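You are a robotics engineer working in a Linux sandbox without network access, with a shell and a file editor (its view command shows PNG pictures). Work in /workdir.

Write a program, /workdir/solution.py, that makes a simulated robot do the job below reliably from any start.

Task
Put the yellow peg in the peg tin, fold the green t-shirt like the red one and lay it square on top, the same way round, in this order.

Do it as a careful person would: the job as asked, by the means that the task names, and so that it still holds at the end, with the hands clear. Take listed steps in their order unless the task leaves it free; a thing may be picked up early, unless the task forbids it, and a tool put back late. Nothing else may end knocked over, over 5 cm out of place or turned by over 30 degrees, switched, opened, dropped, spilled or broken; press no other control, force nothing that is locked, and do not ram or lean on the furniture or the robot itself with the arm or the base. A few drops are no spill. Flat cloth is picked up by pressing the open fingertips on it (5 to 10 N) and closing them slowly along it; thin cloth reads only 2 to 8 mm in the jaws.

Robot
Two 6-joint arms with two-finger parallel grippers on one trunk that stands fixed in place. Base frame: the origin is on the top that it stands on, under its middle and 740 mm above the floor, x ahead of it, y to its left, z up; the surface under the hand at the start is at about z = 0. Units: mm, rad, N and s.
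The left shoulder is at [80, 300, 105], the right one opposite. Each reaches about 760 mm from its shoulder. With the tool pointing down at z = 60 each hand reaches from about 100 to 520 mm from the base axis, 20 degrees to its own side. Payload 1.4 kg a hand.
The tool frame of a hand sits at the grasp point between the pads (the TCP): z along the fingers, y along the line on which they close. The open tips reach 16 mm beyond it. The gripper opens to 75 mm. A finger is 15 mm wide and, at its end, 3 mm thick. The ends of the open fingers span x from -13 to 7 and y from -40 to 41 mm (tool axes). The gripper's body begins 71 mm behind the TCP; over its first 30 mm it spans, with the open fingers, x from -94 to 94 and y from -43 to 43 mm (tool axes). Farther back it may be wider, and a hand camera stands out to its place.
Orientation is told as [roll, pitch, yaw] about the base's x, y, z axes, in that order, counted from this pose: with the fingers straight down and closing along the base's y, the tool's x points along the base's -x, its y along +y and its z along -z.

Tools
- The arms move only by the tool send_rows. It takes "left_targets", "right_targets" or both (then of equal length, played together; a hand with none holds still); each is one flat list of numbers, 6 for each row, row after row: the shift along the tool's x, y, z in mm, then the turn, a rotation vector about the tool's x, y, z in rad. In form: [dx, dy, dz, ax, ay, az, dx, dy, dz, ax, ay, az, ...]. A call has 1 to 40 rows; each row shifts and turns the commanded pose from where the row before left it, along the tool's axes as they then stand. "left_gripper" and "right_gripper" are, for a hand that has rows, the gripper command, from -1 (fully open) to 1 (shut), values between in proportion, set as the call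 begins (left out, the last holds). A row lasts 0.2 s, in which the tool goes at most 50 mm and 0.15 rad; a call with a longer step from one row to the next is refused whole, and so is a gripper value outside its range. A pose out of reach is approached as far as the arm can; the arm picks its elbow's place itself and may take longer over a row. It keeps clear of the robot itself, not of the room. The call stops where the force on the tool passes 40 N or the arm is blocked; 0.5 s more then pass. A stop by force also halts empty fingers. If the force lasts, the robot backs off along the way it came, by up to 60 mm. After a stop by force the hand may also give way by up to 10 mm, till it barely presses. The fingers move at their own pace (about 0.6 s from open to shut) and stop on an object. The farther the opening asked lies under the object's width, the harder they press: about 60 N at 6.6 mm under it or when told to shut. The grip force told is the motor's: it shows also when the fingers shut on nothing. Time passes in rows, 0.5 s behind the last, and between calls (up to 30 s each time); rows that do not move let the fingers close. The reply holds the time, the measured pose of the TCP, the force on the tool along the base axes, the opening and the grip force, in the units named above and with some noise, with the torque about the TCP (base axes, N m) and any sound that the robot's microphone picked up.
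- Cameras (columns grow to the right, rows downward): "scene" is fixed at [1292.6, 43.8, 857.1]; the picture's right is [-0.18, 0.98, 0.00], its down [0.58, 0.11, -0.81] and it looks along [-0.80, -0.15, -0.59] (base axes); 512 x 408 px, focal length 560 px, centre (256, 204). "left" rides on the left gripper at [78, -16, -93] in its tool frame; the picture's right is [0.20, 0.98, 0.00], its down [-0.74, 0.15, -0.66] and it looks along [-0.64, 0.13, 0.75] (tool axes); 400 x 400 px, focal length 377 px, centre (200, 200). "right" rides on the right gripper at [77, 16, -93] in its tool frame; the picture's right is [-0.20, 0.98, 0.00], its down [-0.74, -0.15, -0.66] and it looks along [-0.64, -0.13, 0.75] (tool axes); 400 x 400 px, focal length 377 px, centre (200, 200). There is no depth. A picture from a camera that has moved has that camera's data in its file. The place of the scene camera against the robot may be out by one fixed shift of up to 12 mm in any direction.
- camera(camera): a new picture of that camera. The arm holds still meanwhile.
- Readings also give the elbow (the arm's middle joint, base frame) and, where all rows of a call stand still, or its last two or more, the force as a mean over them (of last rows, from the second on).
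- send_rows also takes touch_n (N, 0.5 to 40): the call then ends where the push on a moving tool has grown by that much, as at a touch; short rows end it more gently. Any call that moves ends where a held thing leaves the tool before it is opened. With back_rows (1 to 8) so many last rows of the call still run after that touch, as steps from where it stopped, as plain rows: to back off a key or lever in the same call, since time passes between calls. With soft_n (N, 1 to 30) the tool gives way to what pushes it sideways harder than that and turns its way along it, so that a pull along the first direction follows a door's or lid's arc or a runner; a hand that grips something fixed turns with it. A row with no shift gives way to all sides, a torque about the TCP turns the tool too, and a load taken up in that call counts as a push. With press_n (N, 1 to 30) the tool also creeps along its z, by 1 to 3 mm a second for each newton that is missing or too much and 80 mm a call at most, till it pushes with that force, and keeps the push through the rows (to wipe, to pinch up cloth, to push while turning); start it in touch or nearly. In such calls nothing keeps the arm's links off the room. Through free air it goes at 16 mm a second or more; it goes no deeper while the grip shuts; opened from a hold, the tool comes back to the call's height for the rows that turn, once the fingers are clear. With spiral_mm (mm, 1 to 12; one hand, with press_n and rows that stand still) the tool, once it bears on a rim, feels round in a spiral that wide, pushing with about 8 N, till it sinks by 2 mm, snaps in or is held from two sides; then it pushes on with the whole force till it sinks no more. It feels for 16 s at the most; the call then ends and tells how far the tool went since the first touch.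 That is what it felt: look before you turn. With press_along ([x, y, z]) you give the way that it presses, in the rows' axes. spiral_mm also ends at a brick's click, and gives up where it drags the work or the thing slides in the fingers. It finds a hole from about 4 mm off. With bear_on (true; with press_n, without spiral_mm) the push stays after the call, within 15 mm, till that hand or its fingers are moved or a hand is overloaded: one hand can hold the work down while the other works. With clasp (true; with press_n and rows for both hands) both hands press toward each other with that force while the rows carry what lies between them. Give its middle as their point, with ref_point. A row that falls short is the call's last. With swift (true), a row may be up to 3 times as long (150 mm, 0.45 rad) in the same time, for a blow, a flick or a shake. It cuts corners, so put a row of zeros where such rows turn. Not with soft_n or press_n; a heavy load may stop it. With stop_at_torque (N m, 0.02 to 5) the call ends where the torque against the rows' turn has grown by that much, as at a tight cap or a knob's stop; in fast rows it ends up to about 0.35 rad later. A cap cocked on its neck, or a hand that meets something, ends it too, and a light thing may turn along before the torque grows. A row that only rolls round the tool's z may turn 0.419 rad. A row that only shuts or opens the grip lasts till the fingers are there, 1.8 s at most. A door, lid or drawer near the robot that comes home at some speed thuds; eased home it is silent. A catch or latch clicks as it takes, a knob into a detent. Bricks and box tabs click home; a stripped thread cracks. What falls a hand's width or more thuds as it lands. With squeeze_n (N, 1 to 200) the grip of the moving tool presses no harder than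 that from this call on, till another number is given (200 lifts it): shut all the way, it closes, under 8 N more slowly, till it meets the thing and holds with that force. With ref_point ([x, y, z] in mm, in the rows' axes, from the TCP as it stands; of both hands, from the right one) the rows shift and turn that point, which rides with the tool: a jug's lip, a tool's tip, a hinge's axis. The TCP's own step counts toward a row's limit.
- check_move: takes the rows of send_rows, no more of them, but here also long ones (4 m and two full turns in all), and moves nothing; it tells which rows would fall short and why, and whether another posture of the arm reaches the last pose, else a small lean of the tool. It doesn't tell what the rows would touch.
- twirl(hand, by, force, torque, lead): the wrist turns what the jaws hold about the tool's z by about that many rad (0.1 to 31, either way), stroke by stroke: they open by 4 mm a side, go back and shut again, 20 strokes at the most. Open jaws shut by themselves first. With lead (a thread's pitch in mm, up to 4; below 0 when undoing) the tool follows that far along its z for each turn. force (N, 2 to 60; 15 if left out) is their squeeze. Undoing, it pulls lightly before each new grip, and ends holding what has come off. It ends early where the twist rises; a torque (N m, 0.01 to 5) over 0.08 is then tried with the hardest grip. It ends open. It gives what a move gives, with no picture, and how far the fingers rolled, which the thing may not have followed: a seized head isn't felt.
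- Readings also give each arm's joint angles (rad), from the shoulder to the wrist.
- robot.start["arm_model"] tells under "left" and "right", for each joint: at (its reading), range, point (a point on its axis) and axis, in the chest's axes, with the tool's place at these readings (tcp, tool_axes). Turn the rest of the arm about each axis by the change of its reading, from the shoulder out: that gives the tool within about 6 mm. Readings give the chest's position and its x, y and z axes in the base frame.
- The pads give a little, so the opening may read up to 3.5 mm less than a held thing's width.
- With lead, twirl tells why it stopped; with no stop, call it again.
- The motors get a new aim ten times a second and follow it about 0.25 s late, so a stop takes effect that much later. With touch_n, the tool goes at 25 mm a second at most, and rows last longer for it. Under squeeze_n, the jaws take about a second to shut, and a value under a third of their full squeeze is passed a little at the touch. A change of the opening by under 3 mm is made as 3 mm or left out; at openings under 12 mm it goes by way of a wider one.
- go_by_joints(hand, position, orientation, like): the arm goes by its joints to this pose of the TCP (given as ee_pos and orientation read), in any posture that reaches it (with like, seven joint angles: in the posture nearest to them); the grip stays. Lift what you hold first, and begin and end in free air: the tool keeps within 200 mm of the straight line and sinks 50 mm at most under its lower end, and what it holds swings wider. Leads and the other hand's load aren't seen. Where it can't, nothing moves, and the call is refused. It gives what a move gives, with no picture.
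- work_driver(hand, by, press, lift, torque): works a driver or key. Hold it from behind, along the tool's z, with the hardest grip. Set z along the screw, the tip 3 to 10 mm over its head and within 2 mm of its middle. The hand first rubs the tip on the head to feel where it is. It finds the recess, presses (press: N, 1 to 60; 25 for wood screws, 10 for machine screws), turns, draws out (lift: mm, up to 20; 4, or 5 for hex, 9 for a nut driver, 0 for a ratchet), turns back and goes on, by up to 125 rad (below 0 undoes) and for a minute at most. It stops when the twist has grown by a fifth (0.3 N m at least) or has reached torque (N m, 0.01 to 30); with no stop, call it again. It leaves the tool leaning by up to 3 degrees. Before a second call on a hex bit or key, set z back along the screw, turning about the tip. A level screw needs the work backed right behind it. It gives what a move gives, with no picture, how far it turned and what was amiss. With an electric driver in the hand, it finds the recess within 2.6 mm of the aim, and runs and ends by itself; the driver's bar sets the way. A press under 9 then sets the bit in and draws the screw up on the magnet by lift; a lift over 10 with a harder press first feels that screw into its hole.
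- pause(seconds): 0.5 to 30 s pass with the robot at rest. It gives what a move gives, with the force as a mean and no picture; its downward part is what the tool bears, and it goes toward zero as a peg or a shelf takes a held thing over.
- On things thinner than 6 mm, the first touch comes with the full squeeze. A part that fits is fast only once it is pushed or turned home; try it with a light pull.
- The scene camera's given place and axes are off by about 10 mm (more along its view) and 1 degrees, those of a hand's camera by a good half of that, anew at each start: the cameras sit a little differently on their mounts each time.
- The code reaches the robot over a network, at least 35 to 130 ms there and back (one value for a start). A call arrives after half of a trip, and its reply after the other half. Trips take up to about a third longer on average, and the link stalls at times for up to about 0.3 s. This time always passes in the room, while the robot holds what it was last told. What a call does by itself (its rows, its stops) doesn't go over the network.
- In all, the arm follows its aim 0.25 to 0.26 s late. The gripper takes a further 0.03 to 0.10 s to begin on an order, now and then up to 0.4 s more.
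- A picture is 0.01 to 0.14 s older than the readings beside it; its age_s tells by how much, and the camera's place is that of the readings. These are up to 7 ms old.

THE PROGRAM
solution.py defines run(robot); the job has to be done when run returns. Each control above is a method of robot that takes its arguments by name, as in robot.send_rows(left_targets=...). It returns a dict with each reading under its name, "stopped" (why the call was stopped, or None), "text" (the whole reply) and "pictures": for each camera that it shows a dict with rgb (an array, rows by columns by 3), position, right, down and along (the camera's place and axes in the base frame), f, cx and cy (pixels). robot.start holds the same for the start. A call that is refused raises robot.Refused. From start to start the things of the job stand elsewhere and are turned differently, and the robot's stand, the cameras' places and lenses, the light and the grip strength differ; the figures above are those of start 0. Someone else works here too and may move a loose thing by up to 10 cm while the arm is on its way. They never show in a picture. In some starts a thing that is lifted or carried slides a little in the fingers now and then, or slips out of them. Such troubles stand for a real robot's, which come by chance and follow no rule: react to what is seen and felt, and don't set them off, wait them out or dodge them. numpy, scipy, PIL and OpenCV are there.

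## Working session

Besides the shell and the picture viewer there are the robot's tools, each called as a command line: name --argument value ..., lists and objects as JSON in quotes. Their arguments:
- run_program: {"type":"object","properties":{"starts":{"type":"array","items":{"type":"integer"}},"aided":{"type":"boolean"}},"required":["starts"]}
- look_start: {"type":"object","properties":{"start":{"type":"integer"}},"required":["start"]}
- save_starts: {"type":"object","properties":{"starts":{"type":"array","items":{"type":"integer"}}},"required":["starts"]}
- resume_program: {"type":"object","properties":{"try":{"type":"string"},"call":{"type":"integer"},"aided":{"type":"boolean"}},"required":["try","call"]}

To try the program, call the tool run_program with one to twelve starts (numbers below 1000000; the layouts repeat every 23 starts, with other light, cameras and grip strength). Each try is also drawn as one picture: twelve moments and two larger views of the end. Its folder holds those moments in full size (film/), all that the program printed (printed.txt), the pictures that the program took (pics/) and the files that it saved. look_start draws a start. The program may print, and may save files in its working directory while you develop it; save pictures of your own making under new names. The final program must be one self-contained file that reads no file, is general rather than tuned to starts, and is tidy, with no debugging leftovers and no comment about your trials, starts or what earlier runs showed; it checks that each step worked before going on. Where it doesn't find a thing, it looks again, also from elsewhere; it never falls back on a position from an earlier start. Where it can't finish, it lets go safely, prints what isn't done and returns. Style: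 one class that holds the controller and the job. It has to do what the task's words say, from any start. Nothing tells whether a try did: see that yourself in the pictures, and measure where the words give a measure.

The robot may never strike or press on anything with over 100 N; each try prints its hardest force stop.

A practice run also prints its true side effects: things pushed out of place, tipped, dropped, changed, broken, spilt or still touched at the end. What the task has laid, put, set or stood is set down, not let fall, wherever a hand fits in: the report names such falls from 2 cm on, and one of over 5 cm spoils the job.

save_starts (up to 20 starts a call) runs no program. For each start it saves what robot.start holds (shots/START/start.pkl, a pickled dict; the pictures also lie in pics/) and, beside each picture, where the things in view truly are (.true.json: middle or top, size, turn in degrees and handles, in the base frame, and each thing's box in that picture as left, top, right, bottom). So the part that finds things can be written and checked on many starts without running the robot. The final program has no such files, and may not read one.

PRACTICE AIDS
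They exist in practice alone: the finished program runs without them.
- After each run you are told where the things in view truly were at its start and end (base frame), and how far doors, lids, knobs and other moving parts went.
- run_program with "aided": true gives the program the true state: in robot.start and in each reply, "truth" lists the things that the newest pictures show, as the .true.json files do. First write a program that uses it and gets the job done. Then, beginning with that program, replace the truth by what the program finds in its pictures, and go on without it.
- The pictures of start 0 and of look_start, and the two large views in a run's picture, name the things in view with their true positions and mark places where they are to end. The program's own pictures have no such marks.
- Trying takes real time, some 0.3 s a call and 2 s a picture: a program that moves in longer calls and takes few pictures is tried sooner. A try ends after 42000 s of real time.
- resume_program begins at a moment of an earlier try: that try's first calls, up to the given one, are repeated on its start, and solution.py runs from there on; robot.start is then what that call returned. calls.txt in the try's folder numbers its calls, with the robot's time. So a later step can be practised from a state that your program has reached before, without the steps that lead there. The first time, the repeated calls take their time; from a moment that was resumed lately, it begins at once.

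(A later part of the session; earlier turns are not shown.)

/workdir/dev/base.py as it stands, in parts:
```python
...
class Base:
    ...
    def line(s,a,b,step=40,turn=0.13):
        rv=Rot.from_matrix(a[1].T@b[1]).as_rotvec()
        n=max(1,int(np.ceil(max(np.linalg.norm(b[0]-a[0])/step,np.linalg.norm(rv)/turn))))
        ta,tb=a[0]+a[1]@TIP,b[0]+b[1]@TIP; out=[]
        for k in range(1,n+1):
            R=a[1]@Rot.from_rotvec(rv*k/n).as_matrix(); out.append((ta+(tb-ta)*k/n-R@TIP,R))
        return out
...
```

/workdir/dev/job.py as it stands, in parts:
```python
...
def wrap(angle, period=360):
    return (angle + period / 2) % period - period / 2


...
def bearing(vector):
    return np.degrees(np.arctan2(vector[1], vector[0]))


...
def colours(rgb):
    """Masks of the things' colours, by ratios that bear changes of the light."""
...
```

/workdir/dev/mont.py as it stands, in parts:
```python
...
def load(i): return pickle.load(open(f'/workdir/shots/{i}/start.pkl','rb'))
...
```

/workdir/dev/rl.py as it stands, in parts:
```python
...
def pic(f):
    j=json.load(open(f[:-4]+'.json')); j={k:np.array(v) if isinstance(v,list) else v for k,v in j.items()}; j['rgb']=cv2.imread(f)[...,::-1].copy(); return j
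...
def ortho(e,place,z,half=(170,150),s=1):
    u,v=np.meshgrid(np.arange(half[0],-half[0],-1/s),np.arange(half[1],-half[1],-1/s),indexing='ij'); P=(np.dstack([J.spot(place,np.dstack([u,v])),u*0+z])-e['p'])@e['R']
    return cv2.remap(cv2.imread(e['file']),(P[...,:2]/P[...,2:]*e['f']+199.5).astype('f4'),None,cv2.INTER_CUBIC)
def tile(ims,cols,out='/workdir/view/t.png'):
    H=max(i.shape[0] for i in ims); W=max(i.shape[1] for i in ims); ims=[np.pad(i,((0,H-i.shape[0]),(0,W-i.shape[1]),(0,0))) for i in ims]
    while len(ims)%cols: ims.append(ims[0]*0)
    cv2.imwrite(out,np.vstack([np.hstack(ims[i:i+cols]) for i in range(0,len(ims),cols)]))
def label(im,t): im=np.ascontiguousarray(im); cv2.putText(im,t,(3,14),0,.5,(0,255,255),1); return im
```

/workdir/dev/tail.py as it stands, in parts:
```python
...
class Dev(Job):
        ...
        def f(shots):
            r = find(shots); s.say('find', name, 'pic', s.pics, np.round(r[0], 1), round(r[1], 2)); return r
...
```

View /workdir/view/t.png

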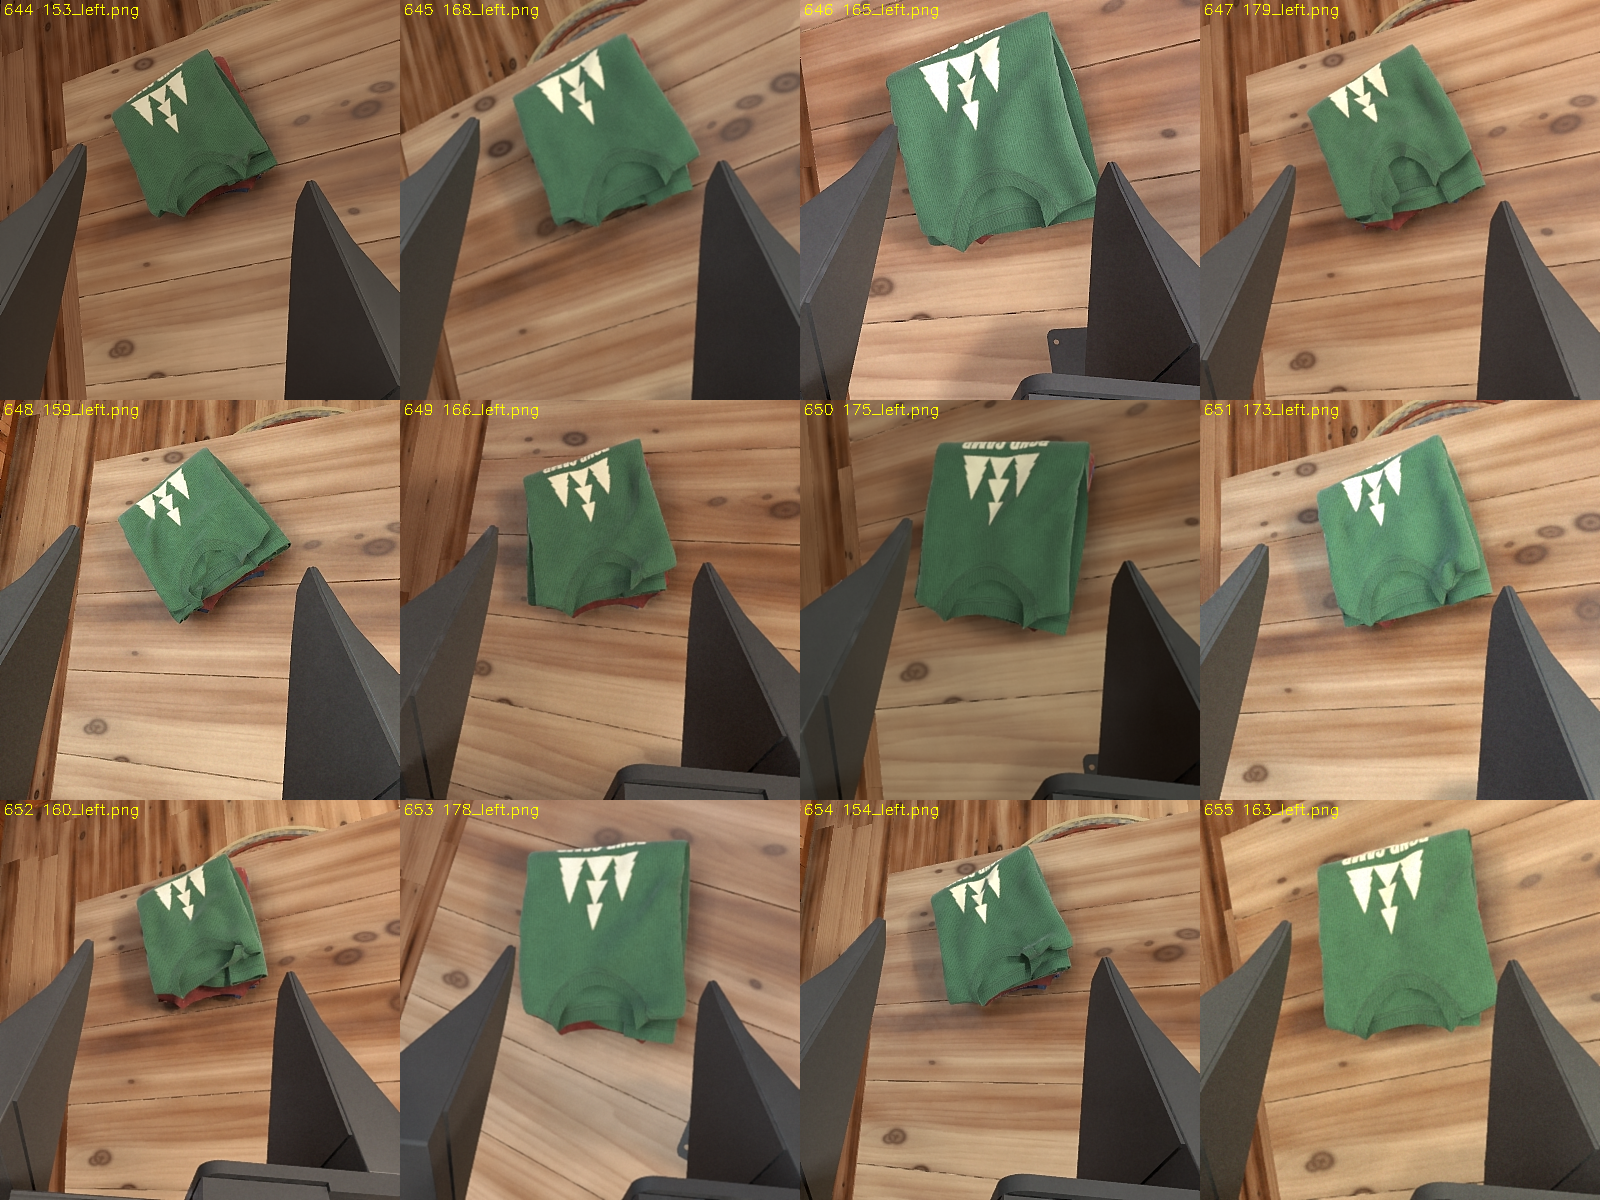

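```bash
cd /workdir && cat > dev/ends2.py <<'E'
import sys,glob,cv2,numpy as np
sys.path.insert(0,'/workdir/dev')
from rl import *
ims=[]
for d in sys.argv[1:]:
    F=sorted(glob.glob(d+'/pics/*_left.png')); j=pic(F[-1])
    e=dict(p=j['position'],R=np.array([j['right'],j['down'],j['along']]).T,f=j['f'],file=F[-1])
    g=J.colours(j['rgb'].astype('f4'))['green']; n,l,st,c=cv2.connectedComponentsWithStats(g.astype('u1')); k=1+st[1:,4].argmax()
    ys,xs=np.nonzero(l==k); r=np.c_[(np.c_[xs,ys]-199.5)/j['f'],np.ones(len(xs))]@e['R'].T; P=e['p'][:2]+r[:,:2]*(55-e['p'][2])/r[:,2:]
    (cx,cy),(w,h),a=cv2.minAreaRect(P.astype('f4')); a=J.wrap(a,90)
    im=ortho(e,np.array([cx,cy,a]),55,(135,130),2)
    for t in range(-120,121,15): cv2.line(im,(0,270-2*t),(6,270-2*t),(255,255,255),1); cv2.line(im,(260-2*t,539),(260-2*t,533),(255,255,255),1)
    ims.append(label(im,d[-3:]+' %.0f x %.0f'%(max(w,h),min(w,h))))
tile(ims,3)
E
python3 dev/ends2.py runs/052_start{644,645,647,648,652,654}; python3 - <<'E'
import pickle
L=pickle.load(open('/workdir/dev/layouts.pkl','rb'))
print(type(L)); print(L[0])
E
ls dev; cat runs/052_start652/calls.txt | tail -50 | cut -c1-150
```

```text
<class 'dict'>
{'yellow peg': {'name': 'yellow peg', 'centre': [463.0, -185.0, 8.0], 'size': [90.0, 16.0, 16.0], 'yaw': -22.0, 'tilt': 0, 'foot_top_z': [0.0, 16.0]}, 'camp tin': {'name': 'camp tin', 'top': [386.0, -327.0, 4.0], 'size': [104.0, 129.0], 'yaw': 112.0}, 'green t-shirt': {'name': 'green t-shirt', 'centre': [419.0, 60.0, 2.0], 'corners': [[304.0, 312.0, 3.0], [304.0, -192.0, 3.0], [650.0, -106.0, 2.0], [650.0, 227.0, 2.0]], 'top_z': 8.0, 'own_corners': [[650.0, 227.0, 2.0], [650.0, -106.0, 2.0], [304.0, -192.0, 3.0], [304.0, 312.0, 3.0]], 'lies_open': 1.0, 'neck': [216.0, 60.0, 2.0], 'box': [0, 0, 206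, 324]}, 'peg tin': {'name': 'peg tin', 'centre': [386.0, -327.0, 18.0], 'size': [110.0, 135.0, 35.0], 'yaw': 112.0, 'tilt': 0, 'foot_top_z': [0.0, 35.0]}, 'dolly peg': {'name': 'dolly peg', 'centre': [405.0, -361.0, 12.0], 'size': [90.0, 16.0, 16.0], 'yaw': -158.0, 'tilt': 0, 'foot_top_z': [4.0, 20.0]}, 'folded red t-shirt': {'name': 'folded red t-shirt', 'centre': [502.0, 479.0, 31.0], 'size': [189.0, 229.0, 21.0], 'yaw': 98.0, 'tilt': 0, 'foot_top_z': [21.0, 42.0], 'box': [318, 140, 400, 299]}, 'folded blue t-shirt': {'name': 'folded blue t-shirt', 'centre': [500.0, 482.0, 10.0], 'size': [189.0, 229.0, 21.0], 'yaw': 96.0, 'tilt': 0, 'foot_top_z': [-2.0, 22.0], 'box': [324, 130, 400, 178]}, 'lamp battery': {'name': 'lamp battery', 'centre': [320.0, -620.0, 141.0], 'size': [40.0, 52.0, 42.0], 'yaw': 94.0, 'tilt': 0, 'foot_top_z': [120.0, 162.0]}, 'battery charger': {'name': 'battery charger', 'centre': [490.0, -680.0, 150.0], 'size': [140.0, 120.0, 60.0], 'yaw': -90.0, 'tilt': 0, 'foot_top_z': [120.0, 180.0]}, 'kitchen scale': {'name': 'kitchen scale', 'centre': [170.0, -680.0, 129.0], 'size': [170.0, 220.0, 18.0], 'yaw': 180.0, 'tilt': 0, 'foot_top_z': [120.0, 138.0]}, 'kitchen scale tare button': {'name': 'kitchen scale tare button', 'centre': [115.0, -594.0, 139.0], 'handles': [[115.0, -594.0, 141.0]], 'moves': 'slides', 'axis': [0.0, 0.0, -1.0], 'now': -0.0, 'shut_open': [0.0, 2.0]}}
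__pycache__
base.py
cal.pkl
cal.py
cal2.pkl
cal2.py
cal3.pkl
cal3.py
cal4.py
cal5.py
cal6.py
cal7.py
calv.py
clr.py
cnt.py
coll.pkl
coll.py
cross.py
d1.txt
d2.txt
draw.py
dry.py
e1.py
e2.py
e3.py
e4.py
e5.py
ends.py
ends2.py
exp_drag.py
exp_fold.py
exp_iron.py
exp_iron_base.py
exp_land.py
exp_land_base.py
exp_sl.py
exp_slide.py
fake.py
fin.py
first.py
fk.sh
hem.py
hull.py
job.py
job_023.py
job_024.py
job_025.py
job_027.py
job_029.py
job_041.py
job_042.py
job_048.py
job_049.py
job_051.py
job_052.py
kin.py
land.py
land2.py
land3.py
land4.py
lay.py
layouts.pkl
leans.py
lin.pkl
m2.py
mk.sh
mont.py
only_calib.py
outline.py
ov.py
ov2.py
p.py
pile.py
pile_data.py
pile_fit.py
piles.pkl
prep.pkl
prep.py
rect.py
rl.py
sh.py
show.sh
slides.py
slv.py
solution_025.py
sq.py
stages.py
stiff.py
strip.py
strips.py
tags.py
tail.py
tile.py
tilts.py
tin2.py
tin3.py
tinset.py
tru.py
v.py
views.py
vis.py
xi.sh
xl.sh
81 209.2 s camera
82 210.6 s send_rows
83 211.9 s send_rows
84 213.9 s send_rows
85 215.7 s send_rows
86 218.7 s send_rows
87 218.7 s camera
88 218.8 s camera
89 220.2 s send_rows
90 222.4 s send_rows
91 225.2 s send_rows
92 230.8 s send_rows
93 230.8 s camera
94 233.4 s send_rows
95 233.5 s camera
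96 241.8 s send_rows
97 242.0 s camera
98 248.0 s send_rows
99 249.8 s send_rows
100 256.4 s send_rows
101 257.4 s send_rows
102 258.7 s send_rows
103 265.7 s send_rows
104 265.7 s camera
105 268.0 s send_rows
106 268.1 s camera
107 273.9 s send_rows
108 275.9 s send_rows
109 278.9 s send_rows
110 279.8 s send_rows
111 281.2 s send_rows
112 285.6 s send_rows
113 285.7 s camera
114 287.5 s send_rows
115 287.6 s camera
116 292.6 s send_rows
117 295.0 s send_rows
118 296.6 s send_rows
119 300.6 s send_rows
120 302.4 s send_rows
121 303.7 s send_rows
122 305.3 s send_rows
123 307.2 s send_rows
124 309.0 s send_rows
125 310.2 s send_rows
126 311.6 s send_rows
127 315.8 s send_rows
128 315.9 s camera
129 324.3 s send_rows
130 325.1 s send_rows
```

View /workdir/view/t.png

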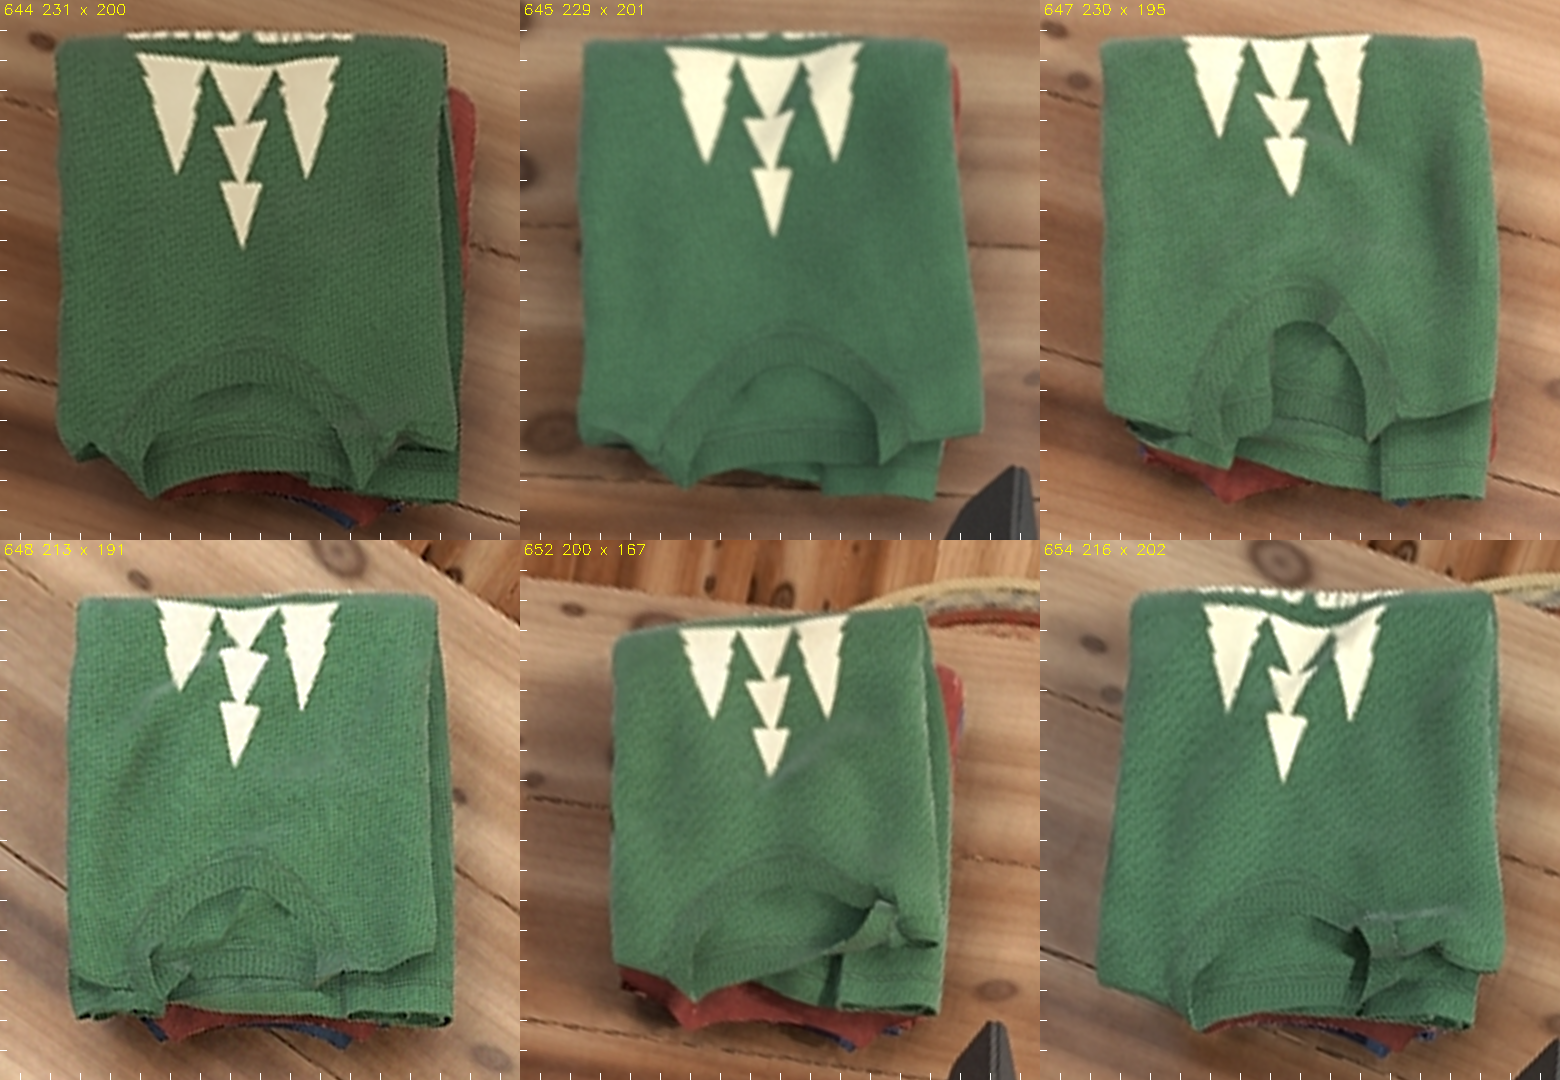

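```bash
cd /workdir && cat > dev/seq2.py <<'E'
import sys,glob,cv2,numpy as np
sys.path.insert(0,'/workdir/dev')
from rl import *
d=sys.argv[1]; n=int(sys.argv[2])
F=sorted(glob.glob(d+'/pics/*.png'))[-n:]
tile([label(cv2.imread(f),d[-3:]+' '+f.split('/')[-1]) for f in F],4)
E
python3 dev/seq2.py runs/052_start652 16; cp view/t.png view/a.png; python3 dev/seq2.py runs/052_start654 16; cp view/t.png view/b.png
```

```text
(no output)
```

View /workdir/view/a.png

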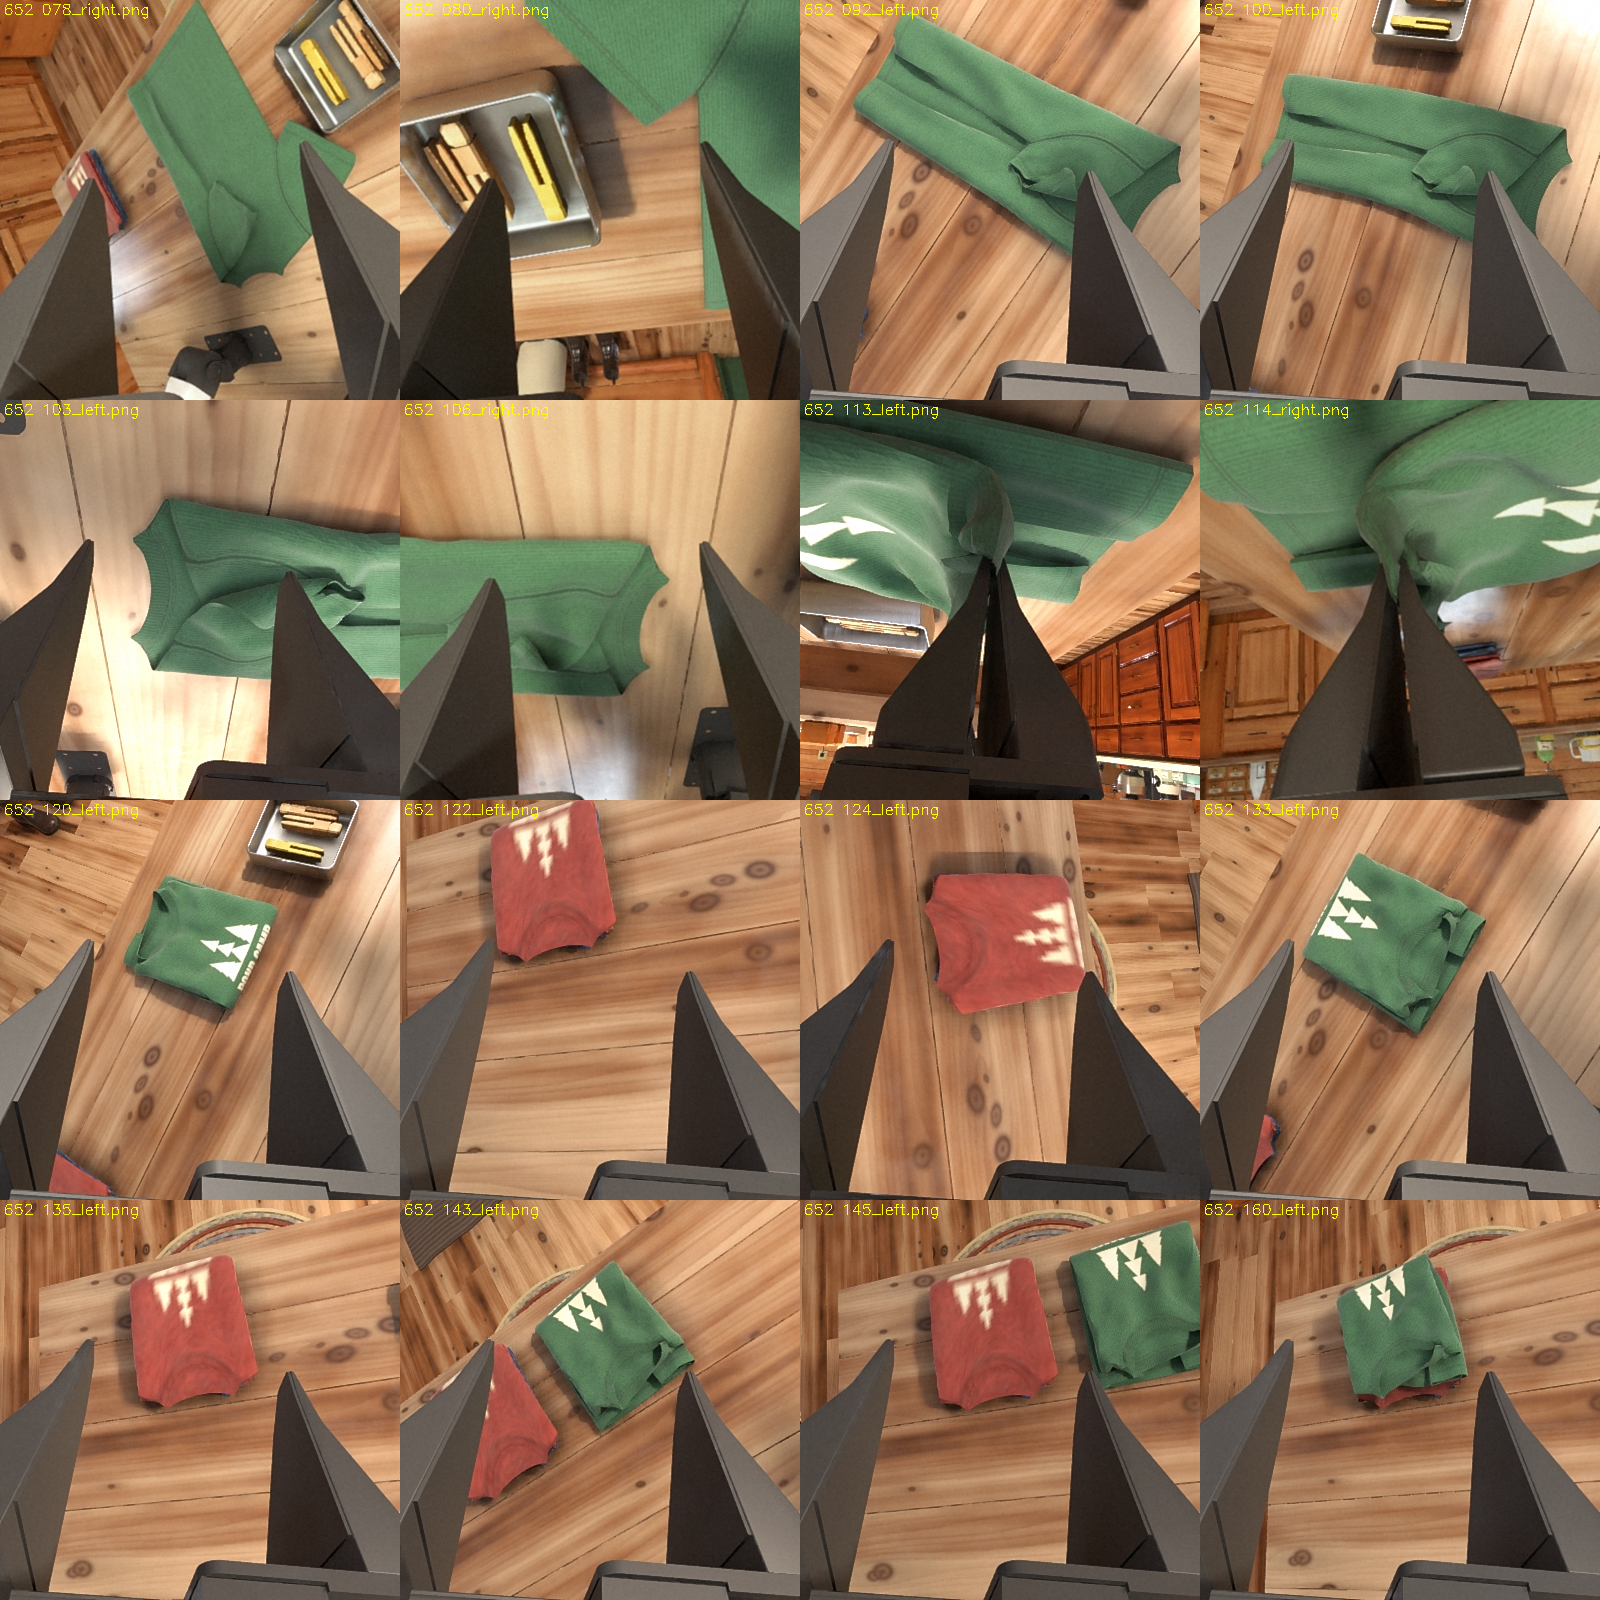

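View /workdir/view/b.png

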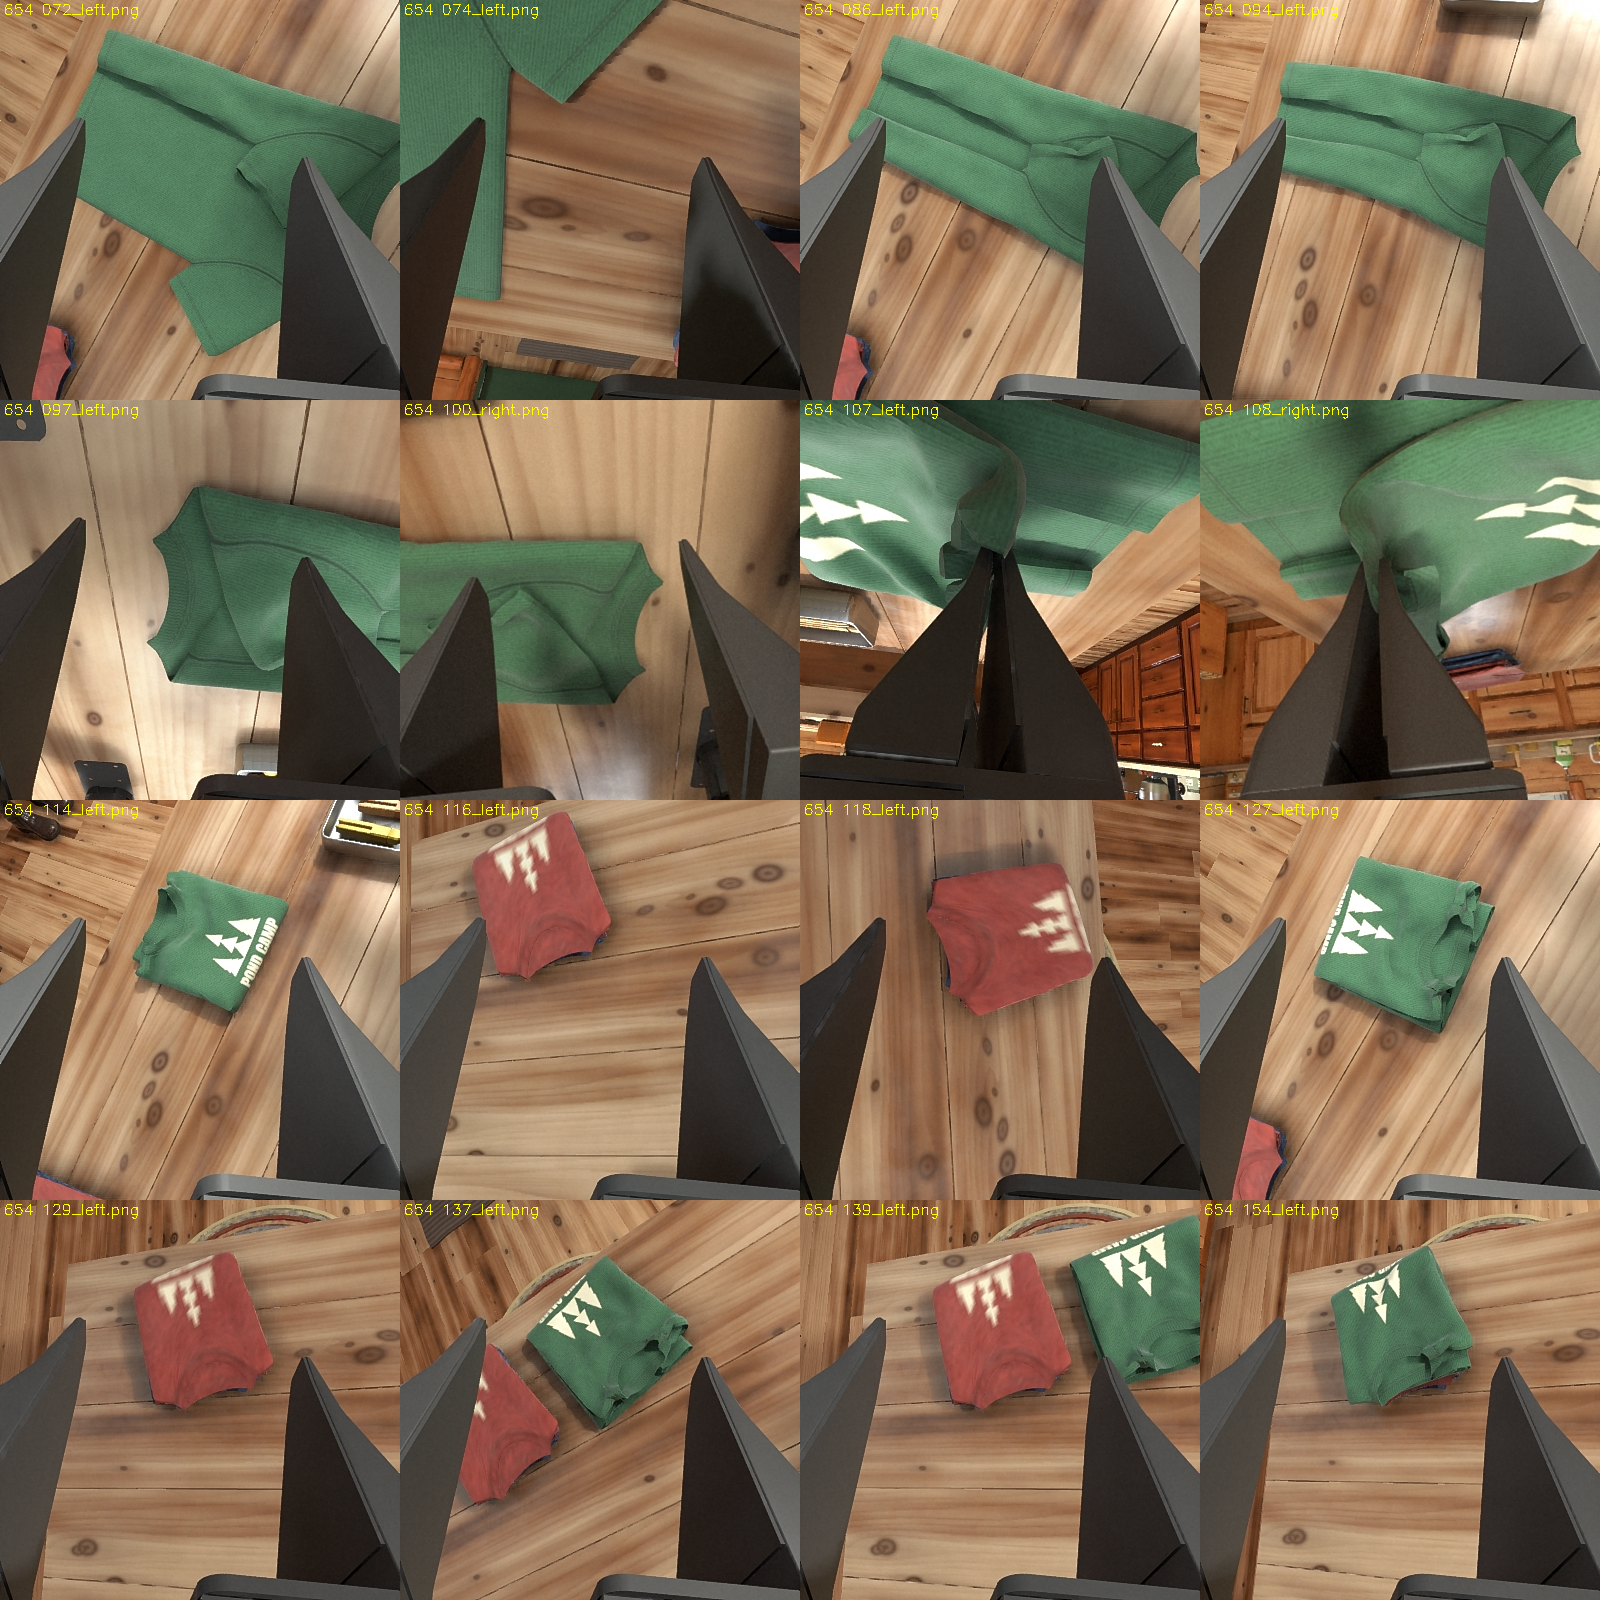

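```bash
cd /workdir && cat > dev/stage3.py <<'E'
"""ortho views of the packet at the stages after the cross fold, from tidy runs (nominal camera pose)"""
import sys,glob,cv2,numpy as np
sys.path.insert(0,'/workdir/dev')
from rl import *
def view(f,z,s=1.0,half=(130,125)):
    j=pic(f); e=dict(p=j['position'],R=np.array([j['right'],j['down'],j['along']]).T,f=j['f'],file=f)
    rgb=j['rgb'].astype('f4'); C=J.colours(rgb); g=cv2.morphologyEx(C['green'].astype('u1'),cv2.MORPH_OPEN,np.ones((3,3))); n,l,st,c=cv2.connectedComponentsWithStats(g)
    if n<2: return None
    k=1+st[1:,4].argmax()
    if st[k,4]<3000 or st[k,0]==0 or st[k,0]+st[k,2]>=400 or st[k,1]==0: return None
    ys,xs=np.nonzero(l==k)
    def pl(xs,ys):
        r=np.c_[(np.c_[xs,ys]-199.5)/j['f'],np.ones(len(xs))]@e['R'].T; return e['p'][:2]+r[:,:2]*(z-e['p'][2])/r[:,2:]
    P=pl(xs,ys); (cx,cy),(w,h),a=cv2.minAreaRect(P.astype('f4'))
    if max(w,h)>300: return None
    hull=cv2.fillConvexPoly(np.zeros((400,400),'u1'),cv2.convexHull(np.c_[xs,ys].astype('i4')),1)
    br=(rgb.min(2)>np.percentile(rgb.min(2)[l==k],90)+60)&(cv2.erode(hull,np.ones((15,15)))>0); ys,xs=np.nonzero(br); d=pl(xs,ys).mean(0)-(cx,cy)
    b=J.bearing(d); a=b+J.wrap(a-b,90)
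    return ortho(e,np.array([cx,cy,a]),z,half,s)
if __name__=='__main__':
    ims=[]
    for d in sys.argv[1:]:
        F=sorted(glob.glob(d+'/pics/*.png')); k=max(i for i,f in enumerate(F) if 'right' in f); F=F[k+1:]
        V=[(f,view(f,12)) for f in F[:-1]]; V=[(f,v) for f,v in V if v is not None]
        for f,v in V[:2]+[(F[-1],view(F[-1],55))]: ims.append(label(v if v is not None else np.zeros((260,250,3),'u1'),d[-3:]+' '+f.split('/')[-1][:3]))
    tile(ims,6)
E
python3 dev/stage3.py runs/052_start*
```

```text
/workdir/dev/stage3.py:17: RuntimeWarning: Mean of empty slice.
  br=(rgb.min(2)>np.percentile(rgb.min(2)[l==k],90)+60)&(cv2.erode(hull,np.ones((15,15)))>0); ys,xs=np.nonzero(br); d=pl(xs,ys).mean(0)-(cx,cy)
numpy/_core/_methods.py:136: RuntimeWarning: invalid value encountered in divide
  ret = um.true_divide(
```

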